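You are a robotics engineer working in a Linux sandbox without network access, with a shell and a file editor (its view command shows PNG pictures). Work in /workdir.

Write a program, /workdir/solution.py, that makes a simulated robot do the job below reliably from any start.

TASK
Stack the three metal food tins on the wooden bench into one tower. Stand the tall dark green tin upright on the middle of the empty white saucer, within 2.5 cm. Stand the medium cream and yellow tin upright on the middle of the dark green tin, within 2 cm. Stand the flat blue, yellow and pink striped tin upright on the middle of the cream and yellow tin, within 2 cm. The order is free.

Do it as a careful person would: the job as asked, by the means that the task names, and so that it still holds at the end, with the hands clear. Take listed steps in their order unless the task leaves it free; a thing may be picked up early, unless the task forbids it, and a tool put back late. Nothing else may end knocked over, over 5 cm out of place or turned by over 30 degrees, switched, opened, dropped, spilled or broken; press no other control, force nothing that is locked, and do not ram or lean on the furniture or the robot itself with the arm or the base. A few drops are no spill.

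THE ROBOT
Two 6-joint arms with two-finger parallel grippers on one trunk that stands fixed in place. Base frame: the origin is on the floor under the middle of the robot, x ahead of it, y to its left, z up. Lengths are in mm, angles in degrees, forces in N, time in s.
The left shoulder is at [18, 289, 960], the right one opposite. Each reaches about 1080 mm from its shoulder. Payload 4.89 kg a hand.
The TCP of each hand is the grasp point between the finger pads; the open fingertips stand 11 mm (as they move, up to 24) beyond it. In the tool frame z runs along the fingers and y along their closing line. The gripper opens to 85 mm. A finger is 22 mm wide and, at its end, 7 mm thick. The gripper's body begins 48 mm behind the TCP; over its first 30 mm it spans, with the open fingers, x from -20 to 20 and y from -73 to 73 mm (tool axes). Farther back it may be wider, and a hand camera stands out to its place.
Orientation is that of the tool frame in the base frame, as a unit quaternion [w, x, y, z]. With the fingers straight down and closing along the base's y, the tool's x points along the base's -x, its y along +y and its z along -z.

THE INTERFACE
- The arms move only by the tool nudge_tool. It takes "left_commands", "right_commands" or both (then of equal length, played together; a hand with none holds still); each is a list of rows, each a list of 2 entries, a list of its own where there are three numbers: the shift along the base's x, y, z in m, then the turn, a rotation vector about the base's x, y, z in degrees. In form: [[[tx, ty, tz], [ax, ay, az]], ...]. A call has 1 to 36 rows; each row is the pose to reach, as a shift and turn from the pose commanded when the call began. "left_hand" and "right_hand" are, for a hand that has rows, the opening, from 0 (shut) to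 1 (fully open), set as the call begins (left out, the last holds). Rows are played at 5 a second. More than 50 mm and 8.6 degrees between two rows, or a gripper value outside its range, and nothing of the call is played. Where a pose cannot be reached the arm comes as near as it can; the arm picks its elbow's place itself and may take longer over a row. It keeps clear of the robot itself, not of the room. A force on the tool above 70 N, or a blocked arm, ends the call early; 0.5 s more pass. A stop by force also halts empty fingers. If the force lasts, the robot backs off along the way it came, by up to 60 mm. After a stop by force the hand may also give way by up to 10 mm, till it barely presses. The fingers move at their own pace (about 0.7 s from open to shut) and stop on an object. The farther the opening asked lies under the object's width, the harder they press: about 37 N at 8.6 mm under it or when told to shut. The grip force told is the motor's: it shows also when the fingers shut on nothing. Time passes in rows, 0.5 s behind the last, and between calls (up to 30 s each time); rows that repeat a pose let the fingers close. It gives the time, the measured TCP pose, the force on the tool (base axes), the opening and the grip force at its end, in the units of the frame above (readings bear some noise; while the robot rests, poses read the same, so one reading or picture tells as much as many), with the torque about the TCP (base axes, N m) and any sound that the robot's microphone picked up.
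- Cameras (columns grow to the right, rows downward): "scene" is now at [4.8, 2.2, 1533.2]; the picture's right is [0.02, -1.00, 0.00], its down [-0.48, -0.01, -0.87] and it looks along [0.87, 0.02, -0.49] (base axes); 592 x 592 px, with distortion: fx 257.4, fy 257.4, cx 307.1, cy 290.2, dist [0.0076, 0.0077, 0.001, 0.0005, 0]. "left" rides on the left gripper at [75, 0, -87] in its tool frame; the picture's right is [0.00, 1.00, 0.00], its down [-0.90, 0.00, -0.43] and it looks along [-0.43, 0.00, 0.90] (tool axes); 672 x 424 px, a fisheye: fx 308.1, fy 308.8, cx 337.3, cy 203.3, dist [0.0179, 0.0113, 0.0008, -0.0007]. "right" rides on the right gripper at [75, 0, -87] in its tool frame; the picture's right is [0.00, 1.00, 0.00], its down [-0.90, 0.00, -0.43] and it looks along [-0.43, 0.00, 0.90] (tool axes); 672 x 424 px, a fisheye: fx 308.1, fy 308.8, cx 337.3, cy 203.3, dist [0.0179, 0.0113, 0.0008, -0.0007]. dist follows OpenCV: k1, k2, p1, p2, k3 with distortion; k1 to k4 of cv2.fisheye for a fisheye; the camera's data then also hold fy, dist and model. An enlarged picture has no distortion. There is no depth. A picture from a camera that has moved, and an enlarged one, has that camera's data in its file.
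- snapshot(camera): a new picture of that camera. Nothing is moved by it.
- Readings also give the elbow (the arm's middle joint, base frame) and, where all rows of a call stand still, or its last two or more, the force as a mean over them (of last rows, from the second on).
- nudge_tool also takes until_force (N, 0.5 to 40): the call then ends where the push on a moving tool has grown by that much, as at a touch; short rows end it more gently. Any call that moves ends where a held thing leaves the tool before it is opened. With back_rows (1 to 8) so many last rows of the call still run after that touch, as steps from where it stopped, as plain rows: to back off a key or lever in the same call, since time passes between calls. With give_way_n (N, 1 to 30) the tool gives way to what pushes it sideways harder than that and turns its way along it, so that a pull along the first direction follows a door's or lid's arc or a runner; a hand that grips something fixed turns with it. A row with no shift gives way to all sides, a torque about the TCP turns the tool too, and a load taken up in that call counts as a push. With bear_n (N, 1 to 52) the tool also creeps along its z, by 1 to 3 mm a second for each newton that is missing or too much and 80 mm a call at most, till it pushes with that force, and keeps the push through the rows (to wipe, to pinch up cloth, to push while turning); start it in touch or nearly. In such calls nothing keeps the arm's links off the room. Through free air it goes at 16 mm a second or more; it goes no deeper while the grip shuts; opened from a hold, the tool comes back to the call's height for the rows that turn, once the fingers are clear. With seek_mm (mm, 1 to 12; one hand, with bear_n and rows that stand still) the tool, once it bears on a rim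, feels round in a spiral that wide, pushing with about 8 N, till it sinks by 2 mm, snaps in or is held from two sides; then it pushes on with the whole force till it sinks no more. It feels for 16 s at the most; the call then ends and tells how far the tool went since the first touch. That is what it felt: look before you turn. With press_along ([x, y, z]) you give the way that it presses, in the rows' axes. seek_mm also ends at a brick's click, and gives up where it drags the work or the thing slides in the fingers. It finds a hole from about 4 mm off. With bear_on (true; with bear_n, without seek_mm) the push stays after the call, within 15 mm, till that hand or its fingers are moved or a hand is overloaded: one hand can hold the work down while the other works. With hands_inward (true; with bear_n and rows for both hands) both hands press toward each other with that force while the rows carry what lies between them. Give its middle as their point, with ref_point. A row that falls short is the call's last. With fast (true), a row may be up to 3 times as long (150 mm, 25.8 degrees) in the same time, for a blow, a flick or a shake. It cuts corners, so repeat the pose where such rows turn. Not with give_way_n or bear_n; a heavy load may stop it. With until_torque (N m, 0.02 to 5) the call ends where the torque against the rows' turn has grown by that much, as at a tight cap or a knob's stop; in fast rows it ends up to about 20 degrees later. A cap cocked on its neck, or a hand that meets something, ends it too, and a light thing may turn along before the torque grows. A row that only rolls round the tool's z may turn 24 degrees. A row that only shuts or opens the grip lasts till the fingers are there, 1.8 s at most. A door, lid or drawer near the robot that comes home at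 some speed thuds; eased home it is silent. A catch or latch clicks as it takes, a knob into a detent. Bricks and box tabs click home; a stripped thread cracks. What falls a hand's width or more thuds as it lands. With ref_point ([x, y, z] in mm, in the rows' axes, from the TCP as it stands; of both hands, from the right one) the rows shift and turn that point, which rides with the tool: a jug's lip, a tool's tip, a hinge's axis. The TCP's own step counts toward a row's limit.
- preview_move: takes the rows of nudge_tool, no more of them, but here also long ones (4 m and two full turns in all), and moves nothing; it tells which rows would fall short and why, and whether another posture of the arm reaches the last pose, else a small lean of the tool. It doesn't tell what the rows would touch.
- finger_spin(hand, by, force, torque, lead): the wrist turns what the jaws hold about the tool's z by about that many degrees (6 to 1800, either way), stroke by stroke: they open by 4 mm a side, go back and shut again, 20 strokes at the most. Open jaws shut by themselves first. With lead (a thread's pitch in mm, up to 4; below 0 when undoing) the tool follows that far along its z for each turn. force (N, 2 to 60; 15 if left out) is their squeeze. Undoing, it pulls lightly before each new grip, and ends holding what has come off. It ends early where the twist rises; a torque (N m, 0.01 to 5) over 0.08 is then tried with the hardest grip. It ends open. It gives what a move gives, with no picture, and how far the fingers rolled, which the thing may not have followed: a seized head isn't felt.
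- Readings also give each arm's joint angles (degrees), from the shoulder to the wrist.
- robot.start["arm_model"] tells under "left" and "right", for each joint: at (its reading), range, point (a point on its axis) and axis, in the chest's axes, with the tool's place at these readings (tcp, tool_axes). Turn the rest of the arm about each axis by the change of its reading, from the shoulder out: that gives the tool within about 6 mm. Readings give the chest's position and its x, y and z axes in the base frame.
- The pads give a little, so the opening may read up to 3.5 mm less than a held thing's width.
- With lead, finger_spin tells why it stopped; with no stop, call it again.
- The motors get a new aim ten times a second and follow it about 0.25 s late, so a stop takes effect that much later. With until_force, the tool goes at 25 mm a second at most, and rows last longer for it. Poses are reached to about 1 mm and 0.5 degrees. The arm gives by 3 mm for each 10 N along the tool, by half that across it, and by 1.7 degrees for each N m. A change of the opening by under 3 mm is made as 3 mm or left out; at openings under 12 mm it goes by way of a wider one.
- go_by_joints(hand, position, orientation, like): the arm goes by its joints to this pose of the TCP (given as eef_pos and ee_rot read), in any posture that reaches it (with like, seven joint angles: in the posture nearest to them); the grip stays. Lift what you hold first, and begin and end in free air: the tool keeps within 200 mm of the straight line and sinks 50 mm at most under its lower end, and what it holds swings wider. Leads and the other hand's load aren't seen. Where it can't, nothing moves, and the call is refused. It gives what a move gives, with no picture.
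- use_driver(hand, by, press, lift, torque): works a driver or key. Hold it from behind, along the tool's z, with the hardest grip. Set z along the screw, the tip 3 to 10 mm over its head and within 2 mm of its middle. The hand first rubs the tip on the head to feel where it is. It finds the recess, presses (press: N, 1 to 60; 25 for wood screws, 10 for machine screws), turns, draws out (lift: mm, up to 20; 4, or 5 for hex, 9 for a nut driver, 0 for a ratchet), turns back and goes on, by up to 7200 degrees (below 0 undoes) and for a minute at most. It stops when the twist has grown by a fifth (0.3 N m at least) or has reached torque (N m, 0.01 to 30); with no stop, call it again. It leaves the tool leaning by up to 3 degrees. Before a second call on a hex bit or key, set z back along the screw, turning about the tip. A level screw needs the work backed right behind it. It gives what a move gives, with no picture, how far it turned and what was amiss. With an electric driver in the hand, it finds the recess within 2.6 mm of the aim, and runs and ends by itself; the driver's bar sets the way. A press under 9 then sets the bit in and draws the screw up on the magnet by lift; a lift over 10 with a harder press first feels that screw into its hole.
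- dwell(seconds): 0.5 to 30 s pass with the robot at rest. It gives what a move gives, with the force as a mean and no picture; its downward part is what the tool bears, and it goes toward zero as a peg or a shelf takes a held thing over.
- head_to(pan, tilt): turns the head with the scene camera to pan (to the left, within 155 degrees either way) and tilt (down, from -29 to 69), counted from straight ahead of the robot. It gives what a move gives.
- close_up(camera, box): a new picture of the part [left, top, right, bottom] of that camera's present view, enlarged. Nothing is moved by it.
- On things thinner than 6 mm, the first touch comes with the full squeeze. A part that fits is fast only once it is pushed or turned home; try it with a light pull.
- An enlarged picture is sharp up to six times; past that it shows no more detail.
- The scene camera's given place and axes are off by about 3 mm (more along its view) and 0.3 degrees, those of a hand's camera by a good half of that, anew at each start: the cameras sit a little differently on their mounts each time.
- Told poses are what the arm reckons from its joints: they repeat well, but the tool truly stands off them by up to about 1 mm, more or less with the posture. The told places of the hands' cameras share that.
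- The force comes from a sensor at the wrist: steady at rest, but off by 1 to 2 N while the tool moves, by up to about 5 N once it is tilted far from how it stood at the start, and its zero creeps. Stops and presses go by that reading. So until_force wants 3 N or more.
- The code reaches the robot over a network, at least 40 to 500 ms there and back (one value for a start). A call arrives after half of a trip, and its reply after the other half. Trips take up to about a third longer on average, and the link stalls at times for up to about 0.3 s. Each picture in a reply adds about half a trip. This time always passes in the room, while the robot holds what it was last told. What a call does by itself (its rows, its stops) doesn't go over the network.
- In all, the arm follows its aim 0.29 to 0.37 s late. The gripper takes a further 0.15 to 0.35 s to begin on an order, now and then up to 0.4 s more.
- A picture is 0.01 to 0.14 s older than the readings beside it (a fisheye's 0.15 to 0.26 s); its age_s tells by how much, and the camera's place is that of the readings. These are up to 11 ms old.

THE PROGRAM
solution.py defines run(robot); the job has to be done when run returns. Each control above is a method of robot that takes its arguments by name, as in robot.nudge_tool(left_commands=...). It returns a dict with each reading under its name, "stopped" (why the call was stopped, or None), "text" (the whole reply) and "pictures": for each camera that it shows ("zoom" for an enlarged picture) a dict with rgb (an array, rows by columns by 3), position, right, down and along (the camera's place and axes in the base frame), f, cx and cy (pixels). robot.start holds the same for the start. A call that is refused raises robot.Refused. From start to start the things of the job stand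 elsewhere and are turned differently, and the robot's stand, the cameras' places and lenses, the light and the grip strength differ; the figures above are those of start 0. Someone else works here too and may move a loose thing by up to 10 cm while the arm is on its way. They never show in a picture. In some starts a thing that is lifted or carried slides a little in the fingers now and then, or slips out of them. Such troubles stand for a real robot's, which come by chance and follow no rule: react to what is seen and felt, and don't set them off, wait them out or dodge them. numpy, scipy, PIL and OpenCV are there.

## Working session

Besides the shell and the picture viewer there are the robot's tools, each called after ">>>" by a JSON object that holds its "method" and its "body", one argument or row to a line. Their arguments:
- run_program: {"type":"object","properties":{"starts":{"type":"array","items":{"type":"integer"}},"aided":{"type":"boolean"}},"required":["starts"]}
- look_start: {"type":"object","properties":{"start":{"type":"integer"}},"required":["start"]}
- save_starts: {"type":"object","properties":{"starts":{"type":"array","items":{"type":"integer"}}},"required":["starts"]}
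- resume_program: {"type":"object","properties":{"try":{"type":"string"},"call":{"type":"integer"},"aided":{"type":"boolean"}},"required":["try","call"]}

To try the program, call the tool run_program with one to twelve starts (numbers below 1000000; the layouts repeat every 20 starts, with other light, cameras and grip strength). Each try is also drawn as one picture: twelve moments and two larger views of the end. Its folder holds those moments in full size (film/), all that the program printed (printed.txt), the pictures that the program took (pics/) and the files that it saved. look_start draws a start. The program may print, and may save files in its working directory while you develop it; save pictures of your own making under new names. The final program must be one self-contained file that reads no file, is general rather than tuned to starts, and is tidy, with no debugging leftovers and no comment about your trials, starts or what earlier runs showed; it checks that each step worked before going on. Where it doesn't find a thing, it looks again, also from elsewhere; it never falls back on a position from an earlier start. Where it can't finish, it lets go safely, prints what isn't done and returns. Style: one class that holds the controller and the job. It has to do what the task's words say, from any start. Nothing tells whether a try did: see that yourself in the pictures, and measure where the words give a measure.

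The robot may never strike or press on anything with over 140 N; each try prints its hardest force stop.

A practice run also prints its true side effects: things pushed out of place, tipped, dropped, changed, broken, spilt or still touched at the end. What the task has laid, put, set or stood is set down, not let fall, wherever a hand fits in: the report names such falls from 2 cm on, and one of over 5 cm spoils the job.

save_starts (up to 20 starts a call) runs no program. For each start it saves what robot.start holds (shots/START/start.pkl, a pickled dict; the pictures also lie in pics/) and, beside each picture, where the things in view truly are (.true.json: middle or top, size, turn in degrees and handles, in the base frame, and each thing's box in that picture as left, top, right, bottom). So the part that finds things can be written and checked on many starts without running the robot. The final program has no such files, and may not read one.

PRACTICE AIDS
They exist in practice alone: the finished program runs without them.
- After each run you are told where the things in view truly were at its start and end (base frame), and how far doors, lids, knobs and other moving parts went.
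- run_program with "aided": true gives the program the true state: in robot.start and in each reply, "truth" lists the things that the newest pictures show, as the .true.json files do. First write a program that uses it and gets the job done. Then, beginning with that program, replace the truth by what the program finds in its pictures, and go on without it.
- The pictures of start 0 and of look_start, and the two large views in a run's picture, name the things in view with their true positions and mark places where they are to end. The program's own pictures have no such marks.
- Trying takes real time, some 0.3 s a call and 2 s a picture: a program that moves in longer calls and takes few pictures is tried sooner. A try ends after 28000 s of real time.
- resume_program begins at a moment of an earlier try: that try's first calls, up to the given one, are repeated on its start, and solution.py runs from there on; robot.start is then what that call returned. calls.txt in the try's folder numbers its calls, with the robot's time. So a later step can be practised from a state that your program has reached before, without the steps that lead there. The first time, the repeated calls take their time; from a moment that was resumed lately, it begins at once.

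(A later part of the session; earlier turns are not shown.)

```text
  97.9 hover          left err 0.7 at [631.4, 376.8, 1006.5] w 84.8 g 0.1 f [-0.1, 0.3, 0.0]   
  99.3 hover2         left err 0.7 at [631.4, 377.0, 1005.4] w 84.8 g 0.1 f [0.3, 0.2, 0.2]   
 100.7 low            left err 0.4 at [630.8, 376.9, 945.7] w 84.8 g 0.1 f [0.4, 0.3, -0.2]   
 103.5 down           left err 0.5 at [630.9, 377.2, 903.5] w 84.8 g 0.0 f [0.5, 0.3, -0.1]   
 106.0 grip           left err 0.2 at [631.0, 377.0, 903.2] w 68.0 g 35.6 f [-0.28, 0.15, 0.25]   
 109.2 lift           left err 0.3 at [630.8, 377.0, 1080.8] w 68.0 g 35.8 f [0.06, 0.69, -1.73] ([0.0, 0.0, -6.0], 0)  
 114.7 carry          left err 0.5 at [152.1, 258.5, 1081.1] w 68.0 g 36.1 f [-0.35, 0.47, -1.96] ([1.0, -0.0, -5.0], 0)  
 116.4 carry2         left err 1.0 at [152.5, 257.2, 1080.8] w 68.0 g 35.4 f [0.02, 0.52, -1.99] ([0.0, -0.0, -6.0], 0)  
 117.8 lower          left err 0.9 at [151.3, 258.3, 1076.5] w 68.0 g 35.4 f [0.35, 0.61, -1.65] ([1.0, -0.0, -6.0], 0)  
 120.9 set            left err 0.7 at [152.2, 258.3, 1040.4] w 68.0 g 35.6 f [0.3, 0.8, -1.7] ([1.0, -0.0, -5.0], 0)  
MOVED cream [152.0, 258.0, 30.0] -> [115.0, 251.0, 30.0] 0 at open 120.9
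 123.1 open           left err 0.0 at [152.2, 258.3, 1040.4] w 84.8 g 0.0 f [0.31, 0.7, -0.79] ([-10.0, 67.0, -1022.0], 0)  [('heard', 'thud, thud')]
 124.9 up             left err 0.1 at [152.0, 258.0, 1103.9] w 84.8 g 0.1 f [0.0, 0.6, -0.6]   
 128.2 park           left err 0.3 at [399.9, 449.7, 1199.9] w 84.8 g 0.1 f [-0.1, -0.1, -0.1]

start 4: the program ran to its end; ended at 119 s after 82 calls; force stops 0; side effects: none; picture: runs/003_start4/film.png
truly, at the start (base frame, mm): tin of red peppers middle [670.0, -346.0, 920.0], turned -61.0 degrees; saucer middle [665.0, 36.0, 888.0], turned 26.0 degrees; tin of sweetcorn middle [621.0, -103.0, 910.0], turned -175.0 degrees; tin of tuna middle [656.0, 183.0, 898.0], turned -131.0 degrees; lid of the almonds jar middle [834.0, 100.0, 994.0], turned -90.0 degrees; bottle of cultured milk cap middle [770.0, 470.0, 1073.0], turned -90.0 degrees; dry crust middle [805.0, -210.0, 898.0], turned -180.0 degrees; jar of almonds middle [834.0, 100.0, 939.0], turned -90.0 degrees; almond dish middle [834.0, 240.0, 903.0], turned 180.0 degrees; dry crust middle [844.0, -234.0, 897.0], turned -179.0 degrees; crust dish middle [834.0, -210.0, 889.0], turned 180.0 degrees; bunch of grapes middle [824.0, -413.0, 907.0], turned 180.0 degrees; dry crust middle [850.0, -184.0, 898.0], turned -180.0 degrees; bottle of cultured milk middle [770.0, 470.0, 979.0], turned -90.0 degrees
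truly, at the end (base frame, mm): tin of red peppers middle [668.0, 35.0, 928.0], turned -61.0 degrees; saucer middle [665.0, 36.0, 888.0], turned 26.0 degrees; tin of sweetcorn middle [673.0, 35.0, 998.0], turned -174.0 degrees; tin of tuna middle [677.0, 34.0, 1045.0], turned -131.0 degrees; bottle of cultured milk cap middle [770.0, 470.0, 1073.0], turned -90.0 degrees; bottle of cultured milk middle [770.0, 470.0, 979.0], turned -90.0 degrees
truly, parts that move: grape press ram slides from 0 (shut) to 62 (open) mm: -0 at the start, -0 to -0 on the way, -0 at the end; bread grater crank turns from 0 (shut) to 360 (open) degrees: 0 at the start, 0 to 0 on the way, 0 at the end; almond mill crank turns from 0 (shut) to 360 (open) degrees: 0 at the start, 0 to 0 on the way, 0 at the end; yoghurt maker start button slides from 0 (shut) to 3 (open) mm: -0 at the start, -0 to -0 on the way, -0 at the end
7 g 29.8 f [0.51, 0.24, -2.2] ([0.0, -0.0, -8.0], 0)  
  74.6 lower          left err 0.7 at [665.3, 36.3, 1030.4] w 65.7 g 29.7 f [0.38, 0.45, -1.75] ([-0.0, -0.0, -8.0], 0)  
  78.0 set            left err 9.9 at [664.7, 36.0, 1005.9] w 65.7 g 29.6 f [0.6, 0.6, -2.0] ([0.0, 0.0, -8.0], 1) stopped in row 9 (left hand): the force on the tool changed by as much as was asked; the commanded pose now lies on the row's line, as far along as the tool got 
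  80.1 open           left err 0.2 at [664.8, 36.1, 1006.0] w 85.1 g 0.0 f [0.47, 0.42, -0.18] ([0.0, -0.0, -8.0], 1)  
  82.0 up             left err 1.1 at [664.6, 35.0, 1067.9] w 85.1 g 0.0 f [0.5, 0.4, 0.3]   
plan flat left 0 96.29478826702916 -0.0 -0.0
  84.9 over           left err 0.8 at [656.2, 183.5, 1100.6] w 85.1 g 0.1 f [0.2, 0.0, 0.4]   
  86.6 hover          left err 0.8 at [655.4, 183.0, 1005.5] w 85.1 g 0.0 f [-0.2, 0.6, 0.4]   
  88.3 hover2         left err 0.8 at [656.5, 183.1, 1005.4] w 85.1 g 0.1 f [0.1, 0.8, 0.1]   
  89.8 low            left err 0.9 at [655.7, 183.1, 946.8] w 85.1 g 0.1 f [0.4, 0.6, 0.7]   
  93.1 down           left err 0.3 at [656.3, 183.0, 902.9] w 85.1 g 0.2 f [-0.5, -0.2, 1.1]   
  95.7 grip           left err 0.3 at [656.3, 183.1, 903.0] w 67.6 g 29.8 f [-0.41, 0.13, 1.46]   
  99.2 lift           left err 0.2 at [655.8, 182.9, 1080.9] w 67.6 g 29.4 f [0.09, 0.86, -1.06] ([0.0, 0.0, -5.0], 0)  
 102.4 carry          left err 0.4 at [665.0, 35.7, 1080.7] w 67.6 g 29.5 f [0.22, 0.05, -0.8] ([0.0, 0.0, -5.0], 0)  
 104.9 carry2         left err 0.2 at [664.9, 35.8, 1080.9] w 67.6 g 29.2 f [0.07, 0.28, -1.02] ([0.0, 0.0, -5.0], 0)  
 106.4 lower          left err 0.5 at [665.0, 36.0, 1076.5] w 67.6 g 29.4 f [-0.13, 0.8, -1.16] ([0.0, 0.0, -6.0], 0)  
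 109.9 set            left err 9.7 at [665.1, 36.1, 1050.7] w 67.6 g 29.7 f [0.2, 0.3, 1.8] ([-0.0, -0.0, -5.0], 1) stopped in row 9 (left hand): the force on the tool changed by as much as was asked; the commanded pose now lies on the row's line, as far along as the tool got 
MOVED green [665.0, 36.0, 928.0] -> [668.0, 35.0, 928.0] 5 at open 109.9
MOVED cream [665.0, 36.0, 998.0] -> [673.0, 35.0, 998.0] 5 at open 109.9
 112.0 open           left err 0.1 at [665.1, 36.1, 1050.8] w 84.7 g 0.1 f [0.3, 0.09, 0.78] ([12.0, -2.0, -6.0], 5)  
 113.8 up             left err 0.3 at [665.2, 35.8, 1104.0] w 84.7 g 0.1 f [0.5, 0.7, 0.7]   
 118.6 park           left err 0.6 at [399.6, 450.3, 1200.4] w 84.7 g 0.0 f [0.3, 0.7, 0.6]

start 5: the program ran to its end; ended at 170 s after 112 calls; force stops 0; side effects: none; picture: runs/003_start5/film.png
truly, at the start (base frame, mm): tin of red peppers middle [660.0, -136.0, 920.0], turned 180.0 degrees; saucer middle [670.0, 184.0, 888.0], turned -180.0 degrees; tin of sweetcorn middle [614.0, -18.0, 910.0], turned -68.0 degrees; tin of tuna middle [618.0, 568.0, 898.0], turned 0.0 degrees; bunch of grapes middle [790.0, -248.0, 907.0], turned 180.0 degrees; dry crust middle [771.0, -46.0, 898.0], turned -180.0 degrees; grape dish middle [790.0, -286.0, 891.0], turned 180.0 degrees; dry crust middle [810.0, -69.0, 897.0], turned -179.0 degrees; bunch of grapes middle [790.0, -323.0, 907.0], turned 180.0 degrees; crust dish middle [800.0, -46.0, 889.0], turned 180.0 degrees; lid of the almonds jar middle [800.0, 264.0, 994.0], turned -90.0 degrees; dry crust middle [816.0, -20.0, 898.0], turned -180.0 degrees; bottle of cultured milk cap middle [770.0, 520.0, 1073.0], turned -90.0 degrees; small glass middle [760.0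, -456.0, 925.0], turned -180.0 degrees; jar of almonds middle [800.0, 264.0, 939.0], turned -90.0 degrees; crumb dish middle [800.0, 104.0, 903.0], turned -180.0 degrees
truly, at the end (base frame, mm): tin of red peppers middle [671.0, 185.0, 927.0], turned -169.0 degrees; saucer middle [670.0, 184.0, 888.0], turned 180.0 degrees; tin of sweetcorn middle [672.0, 185.0, 997.0], turned -64.0 degrees; tin of tuna middle [671.0, 185.0, 1045.0], turned 0.0 degrees; bottle of cultured milk cap middle [770.0, 520.0, 1073.0], turned -90.0 degrees; bottle of cultured milk middle [770.0, 520.0, 979.0], turned -90.0 degrees
truly, parts that move: bread grater crank turns from 0 (shut) to 360 (open) degrees: 0 at the start, 0 to 0 on the way, 0 at the end; almond mill crank turns from 0 (shut) to 360 (open) degrees: 0 at the start, 0 to 0 on the way, 0 at the end; grape press ram slides from 0 (shut) to 62 (open) mm: -0 at the start, -0 to -0 on the way, -0 at the end; yoghurt maker start button slides from 0 (shut) to 3 (open) mm: -0 at the start, -0 to -0 on the way, -0 at the end
8, -2.66] ([-1.0, -0.0, -8.0], 0)  
 121.1 carry2         left err 0.4 at [670.6, 185.0, 1035.9] w 65.5 g 27.6 f [-0.1, 0.02, -2.47] ([-1.0, 0.0, -8.0], 0)  
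 122.6 lower          left err 0.5 at [670.6, 185.3, 1031.2] w 65.5 g 28.0 f [-0.38, -0.18, -2.13] ([-1.0, -0.0, -8.0], 0)  
 126.1 set            left err 9.5 at [671.5, 184.8, 1005.5] w 65.3 g 26.8 f [-0.2, -0.1, -1.8] ([-0.0, 0.0, -8.0], 3) stopped in row 9 (left hand): the force on the tool changed by as much as was asked; the commanded pose now lies on the row's line, as far along as the tool got 
 128.2 open           left err 0.2 at [671.6, 185.0, 1005.6] w 84.7 g 0.0 f [-0.08, 0.2, -0.65] ([-1.0, 0.0, -9.0], 3)  
 130.1 up             left err 0.6 at [670.4, 184.8, 1068.0] w 84.7 g 0.0 f [-0.7, 0.0, -0.1]   
plan flat left 0 148.337346485956 0.0 -0.0
 134.4 over           left err 0.7 at [618.7, 568.2, 1100.0] w 84.7 g 0.0 f [-0.5, 0.0, -0.5]   
 136.1 hover          left err 0.4 at [617.8, 567.8, 1005.7] w 84.7 g 0.0 f [-0.4, -0.6, 0.2]   
 137.8 hover2         left err 0.4 at [617.7, 567.8, 1006.0] w 84.7 g 0.0 f [-0.3, -0.3, 0.4]   
 139.3 low            left err 0.5 at [618.2, 568.5, 946.0] w 84.7 g 0.0 f [0.1, -0.1, -0.3]   
 142.5 down           left err 0.7 at [618.1, 567.7, 903.6] w 84.7 g 0.1 f [0.2, 0.0, 0.0]   
 145.0 grip           left err 0.5 at [618.1, 567.5, 903.0] w 67.9 g 28.6 f [0.09, 0.03, 0.06]   
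 148.5 lift           left err 1.0 at [617.7, 568.9, 1080.7] w 67.9 g 28.5 f [-0.39, -0.09, -1.34] ([-1.0, 0.0, -5.0], 0)  
 153.8 carry          left err 0.7 at [671.1, 184.3, 1080.8] w 67.9 g 28.4 f [-0.13, -0.58, -1.52] ([-0.0, 1.0, -5.0], 0)  
 156.2 carry2         left err 0.8 at [671.5, 185.6, 1081.1] w 67.9 g 28.8 f [-0.01, -0.09, -1.52] ([-0.0, 0.0, -5.0], 0)  
 157.7 lower          left err 0.8 at [670.3, 184.7, 1076.0] w 67.9 g 28.2 f [0.07, -0.07, -1.33] ([-0.0, 0.0, -5.0], 0)  
 161.2 set            left err 9.1 at [671.1, 184.2, 1050.1] w 67.9 g 28.8 f [-0.1, -0.4, -0.5] ([-0.0, 1.0, -5.0], 3) stopped in row 10 (left hand): the force on the tool changed by as much as was asked; the commanded pose now lies on the row's line, as far along as the tool got 
 163.3 open           left err 0.2 at [671.1, 184.4, 1050.1] w 85.2 g 0.0 f [-0.14, -0.07, -0.25] ([-0.0, 1.0, -5.0], 3)  
 165.0 up             left err 0.5 at [670.9, 184.5, 1104.0] w 85.2 g 0.0 f [-0.6, -0.1, -0.2]   
 169.3 park           left err 0.6 at [399.5, 450.1, 1200.3] w 85.2 g 0.1 f [-0.2, -0.8, -0.3]

start 6: the program ran to its end; ended at 174 s after 118 calls; force stops 0; side effects: none; picture: runs/003_start6/film.png
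truly, at the start (base frame, mm): tin of red peppers middle [632.0, -263.0, 920.0], turned 76.0 degrees; saucer middle [641.0, 55.0, 888.0], turned 64.0 degrees; tin of sweetcorn middle [616.0, -122.0, 910.0], turned -177.0 degrees; tin of tuna middle [637.0, 255.0, 898.0], turned -30.0 degrees; lid of the almonds jar middle [800.0, 119.0, 994.0], turned -90.0 degrees; jar of almonds middle [800.0, 119.0, 939.0], turned -90.0 degrees; almond dish middle [800.0, 259.0, 903.0], turned 180.0 degrees; dry crust middle [771.0, -191.0, 898.0], turned -180.0 degrees; bottle of cultured milk cap middle [770.0, 520.0, 1073.0], turned -90.0 degrees; bunch of grapes middle [790.0, -394.0, 907.0], turned 180.0 degrees; dry crust middle [810.0, -215.0, 897.0], turned -179.0 degrees; crust dish middle [800.0, -191.0, 889.0], turned 180.0 degrees; grape dish middle [790.0, -431.0, 891.0], turned 180.0 degrees
truly, at the end (base frame, mm): tin of red peppers middle [643.0, 53.0, 928.0], turned 78.0 degrees; saucer middle [641.0, 55.0, 888.0], turned 64.0 degrees; tin of sweetcorn middle [650.0, 48.0, 997.0], turned -177.0 degrees; tin of tuna middle [651.0, 47.0, 1045.0], turned -28.0 degrees; bottle of cultured milk cap middle [770.0, 520.0, 1073.0], turned -90.0 degrees; bottle of cultured milk middle [770.0, 520.0, 979.0], turned -90.0 degrees
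truly, parts that move: bread grater crank turns from 0 (shut) to 360 (open) degrees: 0 at the start, 0 to 0 on the way, 0 at the end; almond mill crank turns from 0 (shut) to 360 (open) degrees: 0 at the start, 0 to 0 on the way, 0 at the end; yoghurt maker start button slides from 0 (shut) to 3 (open) mm: -0 at the start, -0 to -0 on the way, -0 at the end
127.7 lost           left err 0.3 at [636.8, 254.9, 1063.3] w 85.1 g 0.1 f [0.0, 0.6, -0.1]   
 131.4 park           left err 0.6 at [400.1, 450.1, 1199.4] w 85.1 g 0.0 f [0.5, 0.4, 0.3]   
LOST {'green': {'name': 'tin of red peppers', 'centre': [643.0, 53.0, 928.0], 'size': [74.0, 74.0, 80.0], 'yaw': 78.0, 'tilt': 5, 'foot_top_z': [884.0, 972.0]}, 'saucer': {'name': 'saucer', 'centre': [641.0, 55.0, 888.0], 'size': [120.0, 114.0, 16.0], 'yaw': 64.0, 'tilt': 0, 'foot_top_z': [880.0, 896.0]}, 'cream': {'name': 'tin of sweetcorn', 'centre': [650.0, 48.0, 997.0], 'size': [66.0, 66.0, 60.0], 'yaw': -177.0, 'tilt': 5, 'foot_top_z': [964.0, 1031.0]}, 'flat': {'name': 'tin of tuna', 'centre': [638.0, 256.0, 898.0], 'size': [68.0, 68.0, 36.0], 'yaw': -26.0, 'tilt': 0, 'foot_top_z': [880.0, 916.0]}}
plan flat left 0 112.50955428000668 -0.0 -0.0
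 136.6 over           left err 0.5 at [637.9, 256.0, 1100.5] w 85.1 g 0.0 f [-0.4, 1.0, -0.1]   
 138.4 hover          left err 0.3 at [637.8, 256.1, 1005.8] w 85.1 g 0.0 f [-0.1, 0.7, 0.8]   
 140.3 hover2         left err 0.2 at [637.9, 256.1, 1005.9] w 85.1 g 0.0 f [0.0, 0.7, 0.7]   
 141.9 low            left err 0.5 at [638.2, 256.0, 946.5] w 85.1 g 0.0 f [-0.6, 0.7, 0.9]   
 145.4 down           left err 0.2 at [638.1, 256.1, 902.9] w 85.1 g 0.0 f [-0.2, 0.7, 1.0]   
 148.0 grip           left err 0.2 at [638.1, 256.1, 903.1] w 67.2 g 43.4 f [-0.44, 0.8, 1.11]   
 151.8 lift           left err 0.5 at [637.8, 255.8, 1080.6] w 67.2 g 43.8 f [0.03, 0.78, -1.62] ([0.0, 0.0, -6.0], 0)  
 156.1 carry          left err 0.3 at [649.9, 47.7, 1081.0] w 67.2 g 43.3 f [-0.28, 0.52, -1.1] ([0.0, -1.0, -5.0], 0)  
 158.7 carry2         left err 0.2 at [649.9, 47.8, 1081.1] w 67.2 g 43.2 f [-0.18, 1.01, -1.04] ([0.0, -1.0, -5.0], 0)  
 160.3 lower          left err 0.5 at [650.1, 48.4, 1076.2] w 67.2 g 43.3 f [0.06, 0.73, -0.92] ([-0.0, -0.0, -5.0], 0)  
 164.0 set            left err 11.7 at [649.9, 48.3, 1052.7] w 67.2 g 43.2 f [-0.1, 0.8, 0.3] ([0.0, -0.0, -6.0], 1) stopped in row 9 (left hand): the force on the tool changed by as much as was asked; the commanded pose now lies on the row's line, as far along as the tool got 
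 166.3 open           left err 0.1 at [650.0, 48.4, 1052.7] w 85.1 g 0.0 f [-0.03, 0.73, 0.5] ([1.0, -1.0, -8.0], 5)  
 168.1 up             left err 0.7 at [649.6, 47.4, 1103.8] w 85.1 g 0.0 f [-0.4, 1.0, -0.1]   
 173.2 park           left err 0.8 at [400.7, 449.6, 1200.0] w 85.1 g 0.0 f [-0.1, 0.1, 0.2]

start 7: the program ran to its end; ended at 105 s after 82 calls; force stops 0; side effects: none; picture: runs/003_start7/film.png
truly, at the start (base frame, mm): tin of red peppers middle [646.0, -258.0, 920.0], turned -85.0 degrees; saucer middle [666.0, 124.0, 888.0], turned 94.0 degrees; tin of sweetcorn middle [634.0, -7.0, 910.0], turned -132.0 degrees; tin of tuna middle [623.0, 316.0, 898.0], turned 90.0 degrees; bunch of grapes middle [790.0, -247.0, 907.0], turned 180.0 degrees; bunch of grapes middle [790.0, -322.0, 907.0], turned 180.0 degrees; grape dish middle [790.0, -284.0, 891.0], turned 180.0 degrees; small glass middle [760.0, -454.0, 925.0], turned 180.0 degrees; dry crust middle [771.0, -44.0, 898.0], turned -180.0 degrees; dry crust middle [810.0, -68.0, 897.0], turned -179.0 degrees; lid of the almonds jar middle [800.0, 266.0, 994.0], turned -90.0 degrees; crust dish middle [800.0, -44.0, 889.0], turned 180.0 degrees; dry crust middle [816.0, -18.0, 898.0], turned -180.0 degrees
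truly, at the end (base frame, mm): tin of red peppers middle [667.0, 122.0, 927.0], turned -85.0 degrees; saucer middle [666.0, 124.0, 888.0], turned 94.0 degrees; tin of sweetcorn middle [672.0, 116.0, 997.0], turned -132.0 degrees; tin of tuna middle [674.0, 118.0, 1045.0], turned 90.0 degrees; bottle of cultured milk cap middle [770.0, 570.0, 1073.0], turned -90.0 degrees
truly, parts that move: grape press ram slides from 0 (shut) to 62 (open) mm: -0 at the start, -0 to -0 on the way, -0 at the end; bread grater crank turns from 0 (shut) to 360 (open) degrees: 0 at the start, 0 to 0 on the way, 0 at the end; almond mill crank turns from 0 (shut) to 360 (open) degrees: 0 at the start, 0 to 0 on the way, 0 at the end; yoghurt maker start button slides from 0 (shut) to 3 (open) mm: -0 at the start, -0 to -0 on the way, -0 at the end
-0.65, 0.28, -2.12] ([0.0, 0.0, -8.0], 0)  
  64.1 carry2         left err 0.6 at [667.8, 122.1, 1036.6] w 65.5 g 38.5 f [-0.41, 0.0, -2.48] ([0.0, 1.0, -9.0], 0)  
  65.5 lower          left err 0.2 at [668.2, 122.1, 1030.9] w 65.5 g 38.4 f [-0.33, 0.16, -2.11] ([-0.0, -0.0, -8.0], 0)  
  68.3 set            left err 10.6 at [668.2, 122.2, 1006.6] w 65.5 g 38.2 f [-0.5, 0.0, -1.9] ([-0.0, 1.0, -9.0], 0) stopped in row 9 (left hand): the force on the tool changed by as much as was asked; the commanded pose now lies on the row's line, as far along as the tool got 
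  70.5 open           left err 0.1 at [668.2, 122.2, 1006.7] w 84.8 g 0.1 f [-0.69, 0.18, -0.09] ([5.0, -5.0, -10.0], 5)  
  72.3 up             left err 0.4 at [668.0, 122.3, 1067.8] w 84.8 g 0.0 f [-0.3, 0.7, -0.3]   
plan flat left 0 124.04223124813416 -0.0 -0.0
  74.9 over           left err 0.2 at [622.9, 315.8, 1100.1] w 84.8 g 0.1 f [-0.1, -0.6, 0.1]   
  76.5 hover          left err 0.9 at [622.7, 315.3, 1005.6] w 84.8 g 0.0 f [-0.3, 0.1, 0.7]   
  77.9 hover2         left err 0.6 at [623.5, 316.2, 1006.2] w 84.8 g 0.1 f [-0.4, 0.1, -0.1]   
  79.3 low            left err 0.5 at [623.2, 316.4, 946.1] w 84.8 g 0.0 f [-0.6, 0.4, 0.5]   
  82.2 down           left err 1.0 at [622.3, 315.3, 903.2] w 84.8 g 0.0 f [-0.4, 0.7, 0.5]   
  84.7 grip           left err 0.5 at [623.2, 316.2, 903.4] w 68.0 g 38.8 f [-0.77, 0.21, 2.79]   
  87.9 lift           left err 0.9 at [623.0, 316.3, 1080.2] w 68.0 g 38.3 f [-0.68, -0.04, -1.25] ([0.0, -0.0, -5.0], 0)  
  91.3 carry          left err 0.5 at [672.9, 116.6, 1080.7] w 68.0 g 38.1 f [-0.59, 0.27, -1.18] ([0.0, 0.0, -6.0], 0)  
  93.1 carry2         left err 0.4 at [673.0, 116.7, 1081.2] w 68.0 g 38.5 f [-0.66, 0.64, -1.39] ([0.0, 0.0, -5.0], 0)  
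  94.5 lower          left err 0.6 at [673.2, 117.5, 1076.2] w 68.0 g 38.4 f [-0.45, 0.27, -1.19] ([-0.0, 0.0, -5.0], 0)  
  97.3 set            left err 11.0 at [673.0, 117.7, 1052.0] w 68.0 g 37.4 f [-0.4, 0.1, -0.9] ([0.0, 0.0, -5.0], 1) stopped in row 9 (left hand): the force on the tool changed by as much as was asked; the commanded pose now lies on the row's line, as far along as the tool got 
  99.3 open           left err 0.5 at [673.1, 117.7, 1052.5] w 84.8 g 0.0 f [-0.34, 0.01, 0.09] ([1.0, 0.0, -8.0], 4)  
 100.9 up             left err 0.4 at [673.3, 117.1, 1104.2] w 84.8 g 0.1 f [-0.6, 0.2, -0.1]   
 104.9 park           left err 0.8 at [399.5, 449.5, 1200.3] w 84.8 g 0.1 f [-0.3, -0.2, 0.3]

start 8: the program ran to its end; ended at 103 s after 89 calls; force stops 0; side effects: none; picture: runs/003_start8/film.png
truly, at the start (base frame, mm): tin of red peppers middle [643.0, -273.0, 920.0], turned 115.0 degrees; saucer middle [670.0, -37.0, 888.0], turned 180.0 degrees; tin of sweetcorn middle [649.0, -158.0, 910.0], turned 124.0 degrees; tin of tuna middle [641.0, 137.0, 898.0], turned -34.0 degrees; lid of the almonds jar middle [800.0, 43.0, 994.0], turned -90.0 degrees; dry crust middle [771.0, -267.0, 898.0], turned -180.0 degrees; dry crust middle [810.0, -291.0, 897.0], turned -179.0 degrees; crust dish middle [800.0, -267.0, 889.0], turned 180.0 degrees; jar of almonds middle [800.0, 43.0, 939.0], turned -90.0 degrees; dry crust middle [816.0, -241.0, 898.0], turned -180.0 degrees; crumb dish middle [800.0, -117.0, 903.0], turned 180.0 degrees; almond dish middle [800.0, 183.0, 903.0], turned 180.0 degrees
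truly, at the end (base frame, mm): tin of red peppers middle [670.0, -37.0, 925.0], turned 117.0 degrees; saucer middle [670.0, -37.0, 888.0], turned 178.0 degrees; tin of sweetcorn middle [670.0, -36.0, 995.0], turned 125.0 degrees; tin of tuna middle [670.0, -37.0, 1043.0], turned -33.0 degrees; bottle of cultured milk cap middle [770.0, 470.0, 1073.0], turned -90.0 degrees; bottle of cultured milk middle [770.0, 470.0, 979.0], turned -90.0 degrees
truly, parts that move: bread grater crank turns from 0 (shut) to 360 (open) degrees: 0 at the start, 0 to 0 on the way, 0 at the end; grape press ram slides from 0 (shut) to 62 (open) mm: -0 at the start, -0 to -0 on the way, -0 at the end; almond mill crank turns from 0 (shut) to 360 (open) degrees: 0 at the start, 0 to 0 on the way, 0 at the end
] w 66.0 g 27.6 f [0.14, 0.03, -2.06] ([0.0, 0.0, -8.0], 0)  
  60.2 lower          right err 0.5 at [669.7, -37.4, 1031.2] w 66.0 g 27.3 f [0.14, -0.18, -2.45] ([0.0, 0.0, -8.0], 1)  
  63.0 set            right err 7.3 at [670.4, -36.4, 1003.3] w 66.0 g 28.2 f [0.2, 0.2, -1.1] ([-0.0, 0.0, -8.0], 0) stopped in row 10 (right hand): the force on the tool changed by as much as was asked; the commanded pose now lies on the row's line, as far along as the tool got 
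  64.9 open           right err 0.1 at [670.4, -36.3, 1003.3] w 85.1 g 0.0 f [0.2, 0.19, 0.18] ([-0.0, 0.0, -8.0], 0)  
  66.6 up             right err 0.6 at [670.0, -37.6, 1067.8] w 85.1 g 0.0 f [0.2, 0.0, -0.6]   
plan flat left 0 57.51570036807959 -0.0 -0.0
  70.7 park           right err 0.5 at [399.9, -449.6, 1199.7] w 85.1 g 0.1 f [-0.4, 0.3, -0.1]   
  74.0 over           left err 0.5 at [641.2, 137.3, 1099.9] w 85.1 g 0.0 f [-0.3, 0.1, -0.3]   
  75.5 hover          left err 0.8 at [640.3, 137.1, 1006.3] w 85.1 g 0.0 f [-0.2, -0.3, -0.2]   
  76.7 hover2         left err 0.6 at [641.3, 137.3, 1006.4] w 85.1 g 0.0 f [0.0, -0.1, -0.2]   
  78.0 low            left err 1.0 at [641.2, 136.7, 945.1] w 85.1 g 0.1 f [-0.3, 0.1, -0.4]   
  80.7 down           left err 0.7 at [641.2, 136.5, 903.4] w 85.1 g 0.0 f [0.1, -0.1, -0.1]   
  83.0 grip           left err 1.0 at [640.9, 137.6, 903.8] w 68.1 g 27.8 f [0.3, -0.11, 1.48]   
  86.0 lift           left err 0.8 at [640.8, 137.2, 1080.3] w 68.1 g 27.6 f [-0.48, -0.01, -1.8] ([0.0, -0.0, -6.0], 0)  
  88.9 carry          left err 0.7 at [670.3, -36.6, 1081.0] w 68.1 g 27.3 f [-0.24, -0.43, -1.6] ([-0.0, 1.0, -6.0], 1)  
  90.4 carry2         left err 0.7 at [670.2, -36.6, 1080.7] w 68.1 g 27.6 f [-0.19, -0.23, -1.27] ([-0.0, 1.0, -6.0], 0)  
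  91.7 lower          left err 1.4 at [669.2, -35.1, 1076.7] w 68.1 g 27.5 f [-0.29, -0.22, -1.65] ([-0.0, 0.0, -6.0], 0)  
  94.5 set            left err 7.5 at [670.0, -36.4, 1048.5] w 68.1 g 27.3 f [-0.5, 0.5, 1.0] ([0.0, -1.0, -6.0], 0) stopped in row 10 (left hand): the force on the tool changed by as much as was asked; the commanded pose now lies on the row's line, as far along as the tool got 
  96.4 open           left err 0.1 at [669.9, -36.4, 1048.5] w 85.1 g 0.1 f [-0.45, 0.24, -0.01] ([0.0, -1.0, -6.0], 0)  
  97.8 up             left err 0.5 at [670.3, -36.4, 1104.2] w 85.1 g 0.0 f [0.4, 0.1, -1.1]   
 102.4 park           left err 0.4 at [399.8, 449.9, 1199.7] w 85.1 g 0.1 f [-0.1, -0.7, -0.4]

start 9: the program ran to its end; ended at 131 s after 89 calls; force stops 0; side effects: none; picture: runs/003_start9/film.png
truly, at the start (base frame, mm): tin of red peppers middle [687.0, -421.0, 920.0], turned 168.0 degrees; saucer middle [720.0, 135.0, 888.0], turned 180.0 degrees; tin of sweetcorn middle [687.0, -69.0, 910.0], turned -67.0 degrees; tin of tuna middle [688.0, 435.0, 898.0], turned 5.0 degrees; bunch of grapes middle [840.0, -298.0, 907.0], turned 180.0 degrees; dry crust middle [821.0, -95.0, 898.0], turned -180.0 degrees; grape dish middle [840.0, -335.0, 891.0], turned 180.0 degrees; bunch of grapes middle [840.0, -373.0, 907.0], turned 180.0 degrees; dry crust middle [860.0, -119.0, 897.0], turned -179.0 degrees; crust dish middle [850.0, -95.0, 889.0], turned 180.0 degrees; dry crust middle [866.0, -69.0, 898.0], turned -180.0 degrees
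truly, at the end (base frame, mm): tin of red peppers middle [718.0, 135.0, 928.0], turned -161.0 degrees; saucer middle [720.0, 135.0, 888.0], turned -180.0 degrees; tin of sweetcorn middle [711.0, 134.0, 997.0], turned -67.0 degrees; tin of tuna middle [710.0, 135.0, 1046.0], turned 6.0 degrees; bottle of cultured milk cap middle [820.0, 520.0, 1073.0], turned -90.0 degrees
truly, parts that move: grape press ram slides from 0 (shut) to 62 (open) mm: -0 at the start, -0 to -0 on the way, -0 at the end; bread grater crank turns from 0 (shut) to 360 (open) degrees: 0 at the start, 0 to 0 on the way, 0 at the end; wine cask tap turns from 0 (shut) to 90 (open) degrees: 0 at the start, 0 to 0 on the way, 0 at the end; almond mill crank turns from 0 (shut) to 360 (open) degrees: 0 at the start, 0 to 0 on the way, 0 at the end; yoghurt maker start button slides from 0 (shut) to 3 (open) mm: -0 at the start, -0 to -0 on the way, -0 at the end
 f [-0.1, 0.68, -2.08] ([-0.0, -0.0, -8.0], 0)  
  83.5 carry2         left err 0.6 at [719.4, 134.9, 1036.2] w 65.5 g 43.3 f [-0.06, 0.23, -1.99] ([-0.0, 0.0, -7.0], 0)  
  85.0 lower          left err 0.2 at [720.2, 135.0, 1031.1] w 65.5 g 43.4 f [-0.27, 0.52, -1.74] ([-0.0, 0.0, -8.0], 0)  
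  88.4 set            left err 9.7 at [719.3, 134.8, 1005.7] w 65.5 g 43.1 f [-0.3, 0.6, -0.7] ([-0.0, 0.0, -8.0], 0) stopped in row 9 (left hand): the force on the tool changed by as much as was asked; the commanded pose now lies on the row's line, as far along as the tool got 
  90.6 open           left err 0.0 at [719.3, 134.8, 1005.7] w 84.7 g 0.0 f [-0.19, 0.86, 0.15] ([-8.0, 0.0, -9.0], 5)  
  92.5 up             left err 0.5 at [720.5, 135.0, 1067.9] w 84.7 g 0.1 f [-0.4, 0.2, -0.5]   
plan flat left 0 101.34159904395585 0.0 -0.0
  96.2 over           left err 0.8 at [687.7, 435.7, 1099.7] w 84.7 g 0.1 f [0.1, 0.1, -0.2]   
  97.9 hover          left err 0.7 at [688.5, 434.5, 1006.2] w 84.7 g 0.0 f [-0.4, 1.0, 1.1]   
  99.6 hover2         left err 0.8 at [688.6, 434.6, 1006.3] w 84.7 g 0.2 f [-0.1, 0.7, 0.9]   
 101.1 low            left err 1.1 at [687.2, 435.4, 945.4] w 84.7 g 0.1 f [0.1, 0.3, 0.2]   
 104.3 down           left err 0.6 at [688.0, 435.5, 903.3] w 84.7 g 0.1 f [-0.3, 0.7, 0.0]   
 106.9 grip           left err 0.8 at [687.8, 434.3, 903.4] w 67.6 g 43.3 f [-0.2, 0.76, 0.45]   
 110.5 lift           left err 0.3 at [688.2, 435.2, 1080.9] w 67.6 g 43.6 f [-0.25, 0.61, -1.32] ([-0.0, -0.0, -6.0], 0)  
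 115.2 carry          left err 1.0 at [710.6, 135.1, 1080.1] w 67.6 g 42.6 f [-0.2, 0.72, -1.33] ([0.0, -0.0, -5.0], 1)  
 117.5 carry2         left err 0.9 at [711.6, 135.1, 1081.6] w 67.6 g 42.8 f [-0.64, 0.83, -1.32] ([0.0, -0.0, -6.0], 1)  
 119.0 lower          left err 0.2 at [710.8, 134.9, 1076.1] w 67.6 g 42.6 f [-0.19, 0.42, -1.34] ([0.0, 0.0, -5.0], 1)  
 122.2 set            left err 11.7 at [711.1, 135.1, 1052.7] w 67.6 g 43.1 f [-0.6, -0.1, -0.8] ([-0.0, -0.0, -6.0], 1) stopped in row 9 (left hand): the force on the tool changed by as much as was asked; the commanded pose now lies on the row's line, as far along as the tool got 
 124.3 open           left err 0.1 at [711.2, 135.1, 1052.8] w 85.1 g 0.0 f [-0.3, -0.1, -0.03] ([-1.0, -0.0, -7.0], 5)  
 126.1 up             left err 0.3 at [710.9, 135.0, 1104.3] w 85.1 g 0.2 f [0.0, 0.5, 0.0]   
 130.6 park           left err 0.6 at [399.6, 449.6, 1200.0] w 85.1 g 0.0 f [-0.4, 0.4, 0.1]

start 10: the program ran to its end; ended at 163 s after 118 calls; force stops 0; side effects: none; picture: runs/003_start10/film.png
truly, at the start (base frame, mm): tin of red peppers middle [671.0, -284.0, 920.0], turned 135.0 degrees; saucer middle [720.0, 197.0, 888.0], turned 180.0 degrees; tin of sweetcorn middle [701.0, 24.0, 910.0], turned -55.0 degrees; tin of tuna middle [675.0, 551.0, 898.0], turned -84.0 degrees; bunch of grapes middle [840.0, -236.0, 907.0], turned 180.0 degrees; bunch of grapes middle [840.0, -311.0, 907.0], turned 180.0 degrees; grape dish middle [840.0, -273.0, 891.0], turned 180.0 degrees; dry crust middle [821.0, -33.0, 898.0], turned -180.0 degrees; small glass middle [810.0, -443.0, 925.0], turned 180.0 degrees; dry crust middle [860.0, -57.0, 897.0], turned -179.0 degrees; lid of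 the almonds jar middle [850.0, 277.0, 994.0], turned -90.0 degrees; crust dish middle [850.0, -33.0, 889.0], turned 180.0 degrees; dry crust middle [866.0, -7.0, 898.0], turned -180.0 degrees; bottle of cultured milk cap middle [820.0, 520.0, 1073.0], turned -90.0 degrees
truly, at the end (base frame, mm): tin of red peppers middle [720.0, 195.0, 927.0], turned 155.0 degrees; saucer middle [720.0, 197.0, 888.0], turned 180.0 degrees; tin of sweetcorn middle [720.0, 197.0, 997.0], turned -56.0 degrees; tin of tuna middle [721.0, 198.0, 1045.0], turned -81.0 degrees; bottle of cultured milk cap middle [820.0, 520.0, 1073.0], turned -90.0 degrees
truly, parts that move: grape press ram slides from 0 (shut) to 62 (open) mm: -0 at the start, -0 to -0 on the way, -0 at the end; bread grater crank turns from 0 (shut) to 360 (open) degrees: 0 at the start, 0 to 0 on the way, 0 at the end; almond mill crank turns from 0 (shut) to 360 (open) degrees: 0 at the start, 0 to 0 on the way, 0 at the end; yoghurt maker start button slides from 0 (shut) to 3 (open) mm: -0 at the start, -0 to -0 on the way, -0 at the end
 err 1.0 at [675.0, 550.9, 1127.2] w 85.2 g 0.0 f [-0.1, -0.2, 0.1]   
 125.4 park           left err 1.6 at [399.5, 450.5, 1198.6] w 85.2 g 0.1 f [-0.1, -0.1, 0.1]   
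LOST {'green': {'name': 'tin of red peppers', 'centre': [720.0, 195.0, 927.0], 'size': [74.0, 74.0, 80.0], 'yaw': 155.0, 'tilt': 3, 'foot_top_z': [884.0, 969.0]}, 'saucer': {'name': 'saucer', 'centre': [720.0, 197.0, 888.0], 'size': [120.0, 114.0, 16.0], 'yaw': 180.0, 'tilt': 0, 'foot_top_z': [880.0, 896.0]}, 'cream': {'name': 'tin of sweetcorn', 'centre': [720.0, 197.0, 997.0], 'size': [66.0, 66.0, 60.0], 'yaw': -56.0, 'tilt': 3, 'foot_top_z': [965.0, 1029.0]}, 'flat': {'name': 'tin of tuna', 'centre': [672.0, 546.0, 898.0], 'size': [68.0, 68.0, 36.0], 'yaw': -79.0, 'tilt': 0, 'foot_top_z': [880.0, 916.0]}}
plan flat left 0 113.20984477398645 0.0 -0.0
 129.7 over           left err 1.3 at [672.7, 545.3, 1100.8] w 85.2 g 0.0 f [-0.7, -0.2, 0.5]   
 131.3 hover          left err 0.4 at [671.7, 546.3, 1005.9] w 85.2 g 0.1 f [-0.5, 0.0, 0.5]   
 132.9 hover2         left err 0.5 at [671.6, 546.2, 1006.1] w 85.2 g 0.0 f [-0.4, -0.2, 0.6]   
 134.4 low            left err 0.5 at [672.3, 546.1, 945.6] w 85.2 g 0.0 f [-0.6, -0.1, 0.2]   
 137.5 down           left err 0.4 at [671.9, 545.9, 903.4] w 85.2 g 0.1 f [-0.5, -0.2, 0.0]   
 139.9 grip           left err 0.3 at [671.8, 545.8, 902.9] w 67.2 g 21.6 f [-0.49, -0.14, 0.71]   
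 143.3 lift           left err 0.5 at [672.4, 545.9, 1081.2] w 67.2 g 22.8 f [-0.53, -0.1, -1.06] ([-0.0, 1.0, -12.0], 0)  
 148.2 carry          left err 0.6 at [719.9, 196.9, 1080.4] w 67.2 g 22.1 f [-0.36, -0.15, -1.07] ([0.0, 1.0, -12.0], 0)  
 150.4 carry2         left err 0.1 at [719.9, 197.0, 1081.1] w 67.2 g 22.4 f [-0.32, 0.0, -1.16] ([0.0, 1.0, -12.0], 0)  
 151.8 lower          left err 0.5 at [720.0, 197.2, 1076.5] w 67.2 g 22.2 f [-0.31, -0.53, -0.9] ([1.0, 1.0, -12.0], 0)  
 154.8 set            left err 17.6 at [720.1, 197.1, 1058.6] w 67.2 g 22.9 f [0.0, -0.2, 0.3] ([1.0, 1.0, -13.0], 1) stopped in row 7 (left hand): the force on the tool changed by as much as was asked; the commanded pose now lies on the row's line, as far along as the tool got 
 156.8 open           left err 0.1 at [720.1, 197.0, 1058.6] w 85.2 g 0.1 f [-0.13, -0.13, 0.23] ([1.0, 1.0, -14.0], 3)  
 158.6 up             left err 0.3 at [720.2, 197.1, 1103.8] w 85.2 g 0.1 f [-0.3, -0.2, 0.1]   
 162.8 park           left err 0.4 at [399.6, 450.0, 1199.8] w 85.2 g 0.1 f [-0.6, -0.6, 0.3]
```

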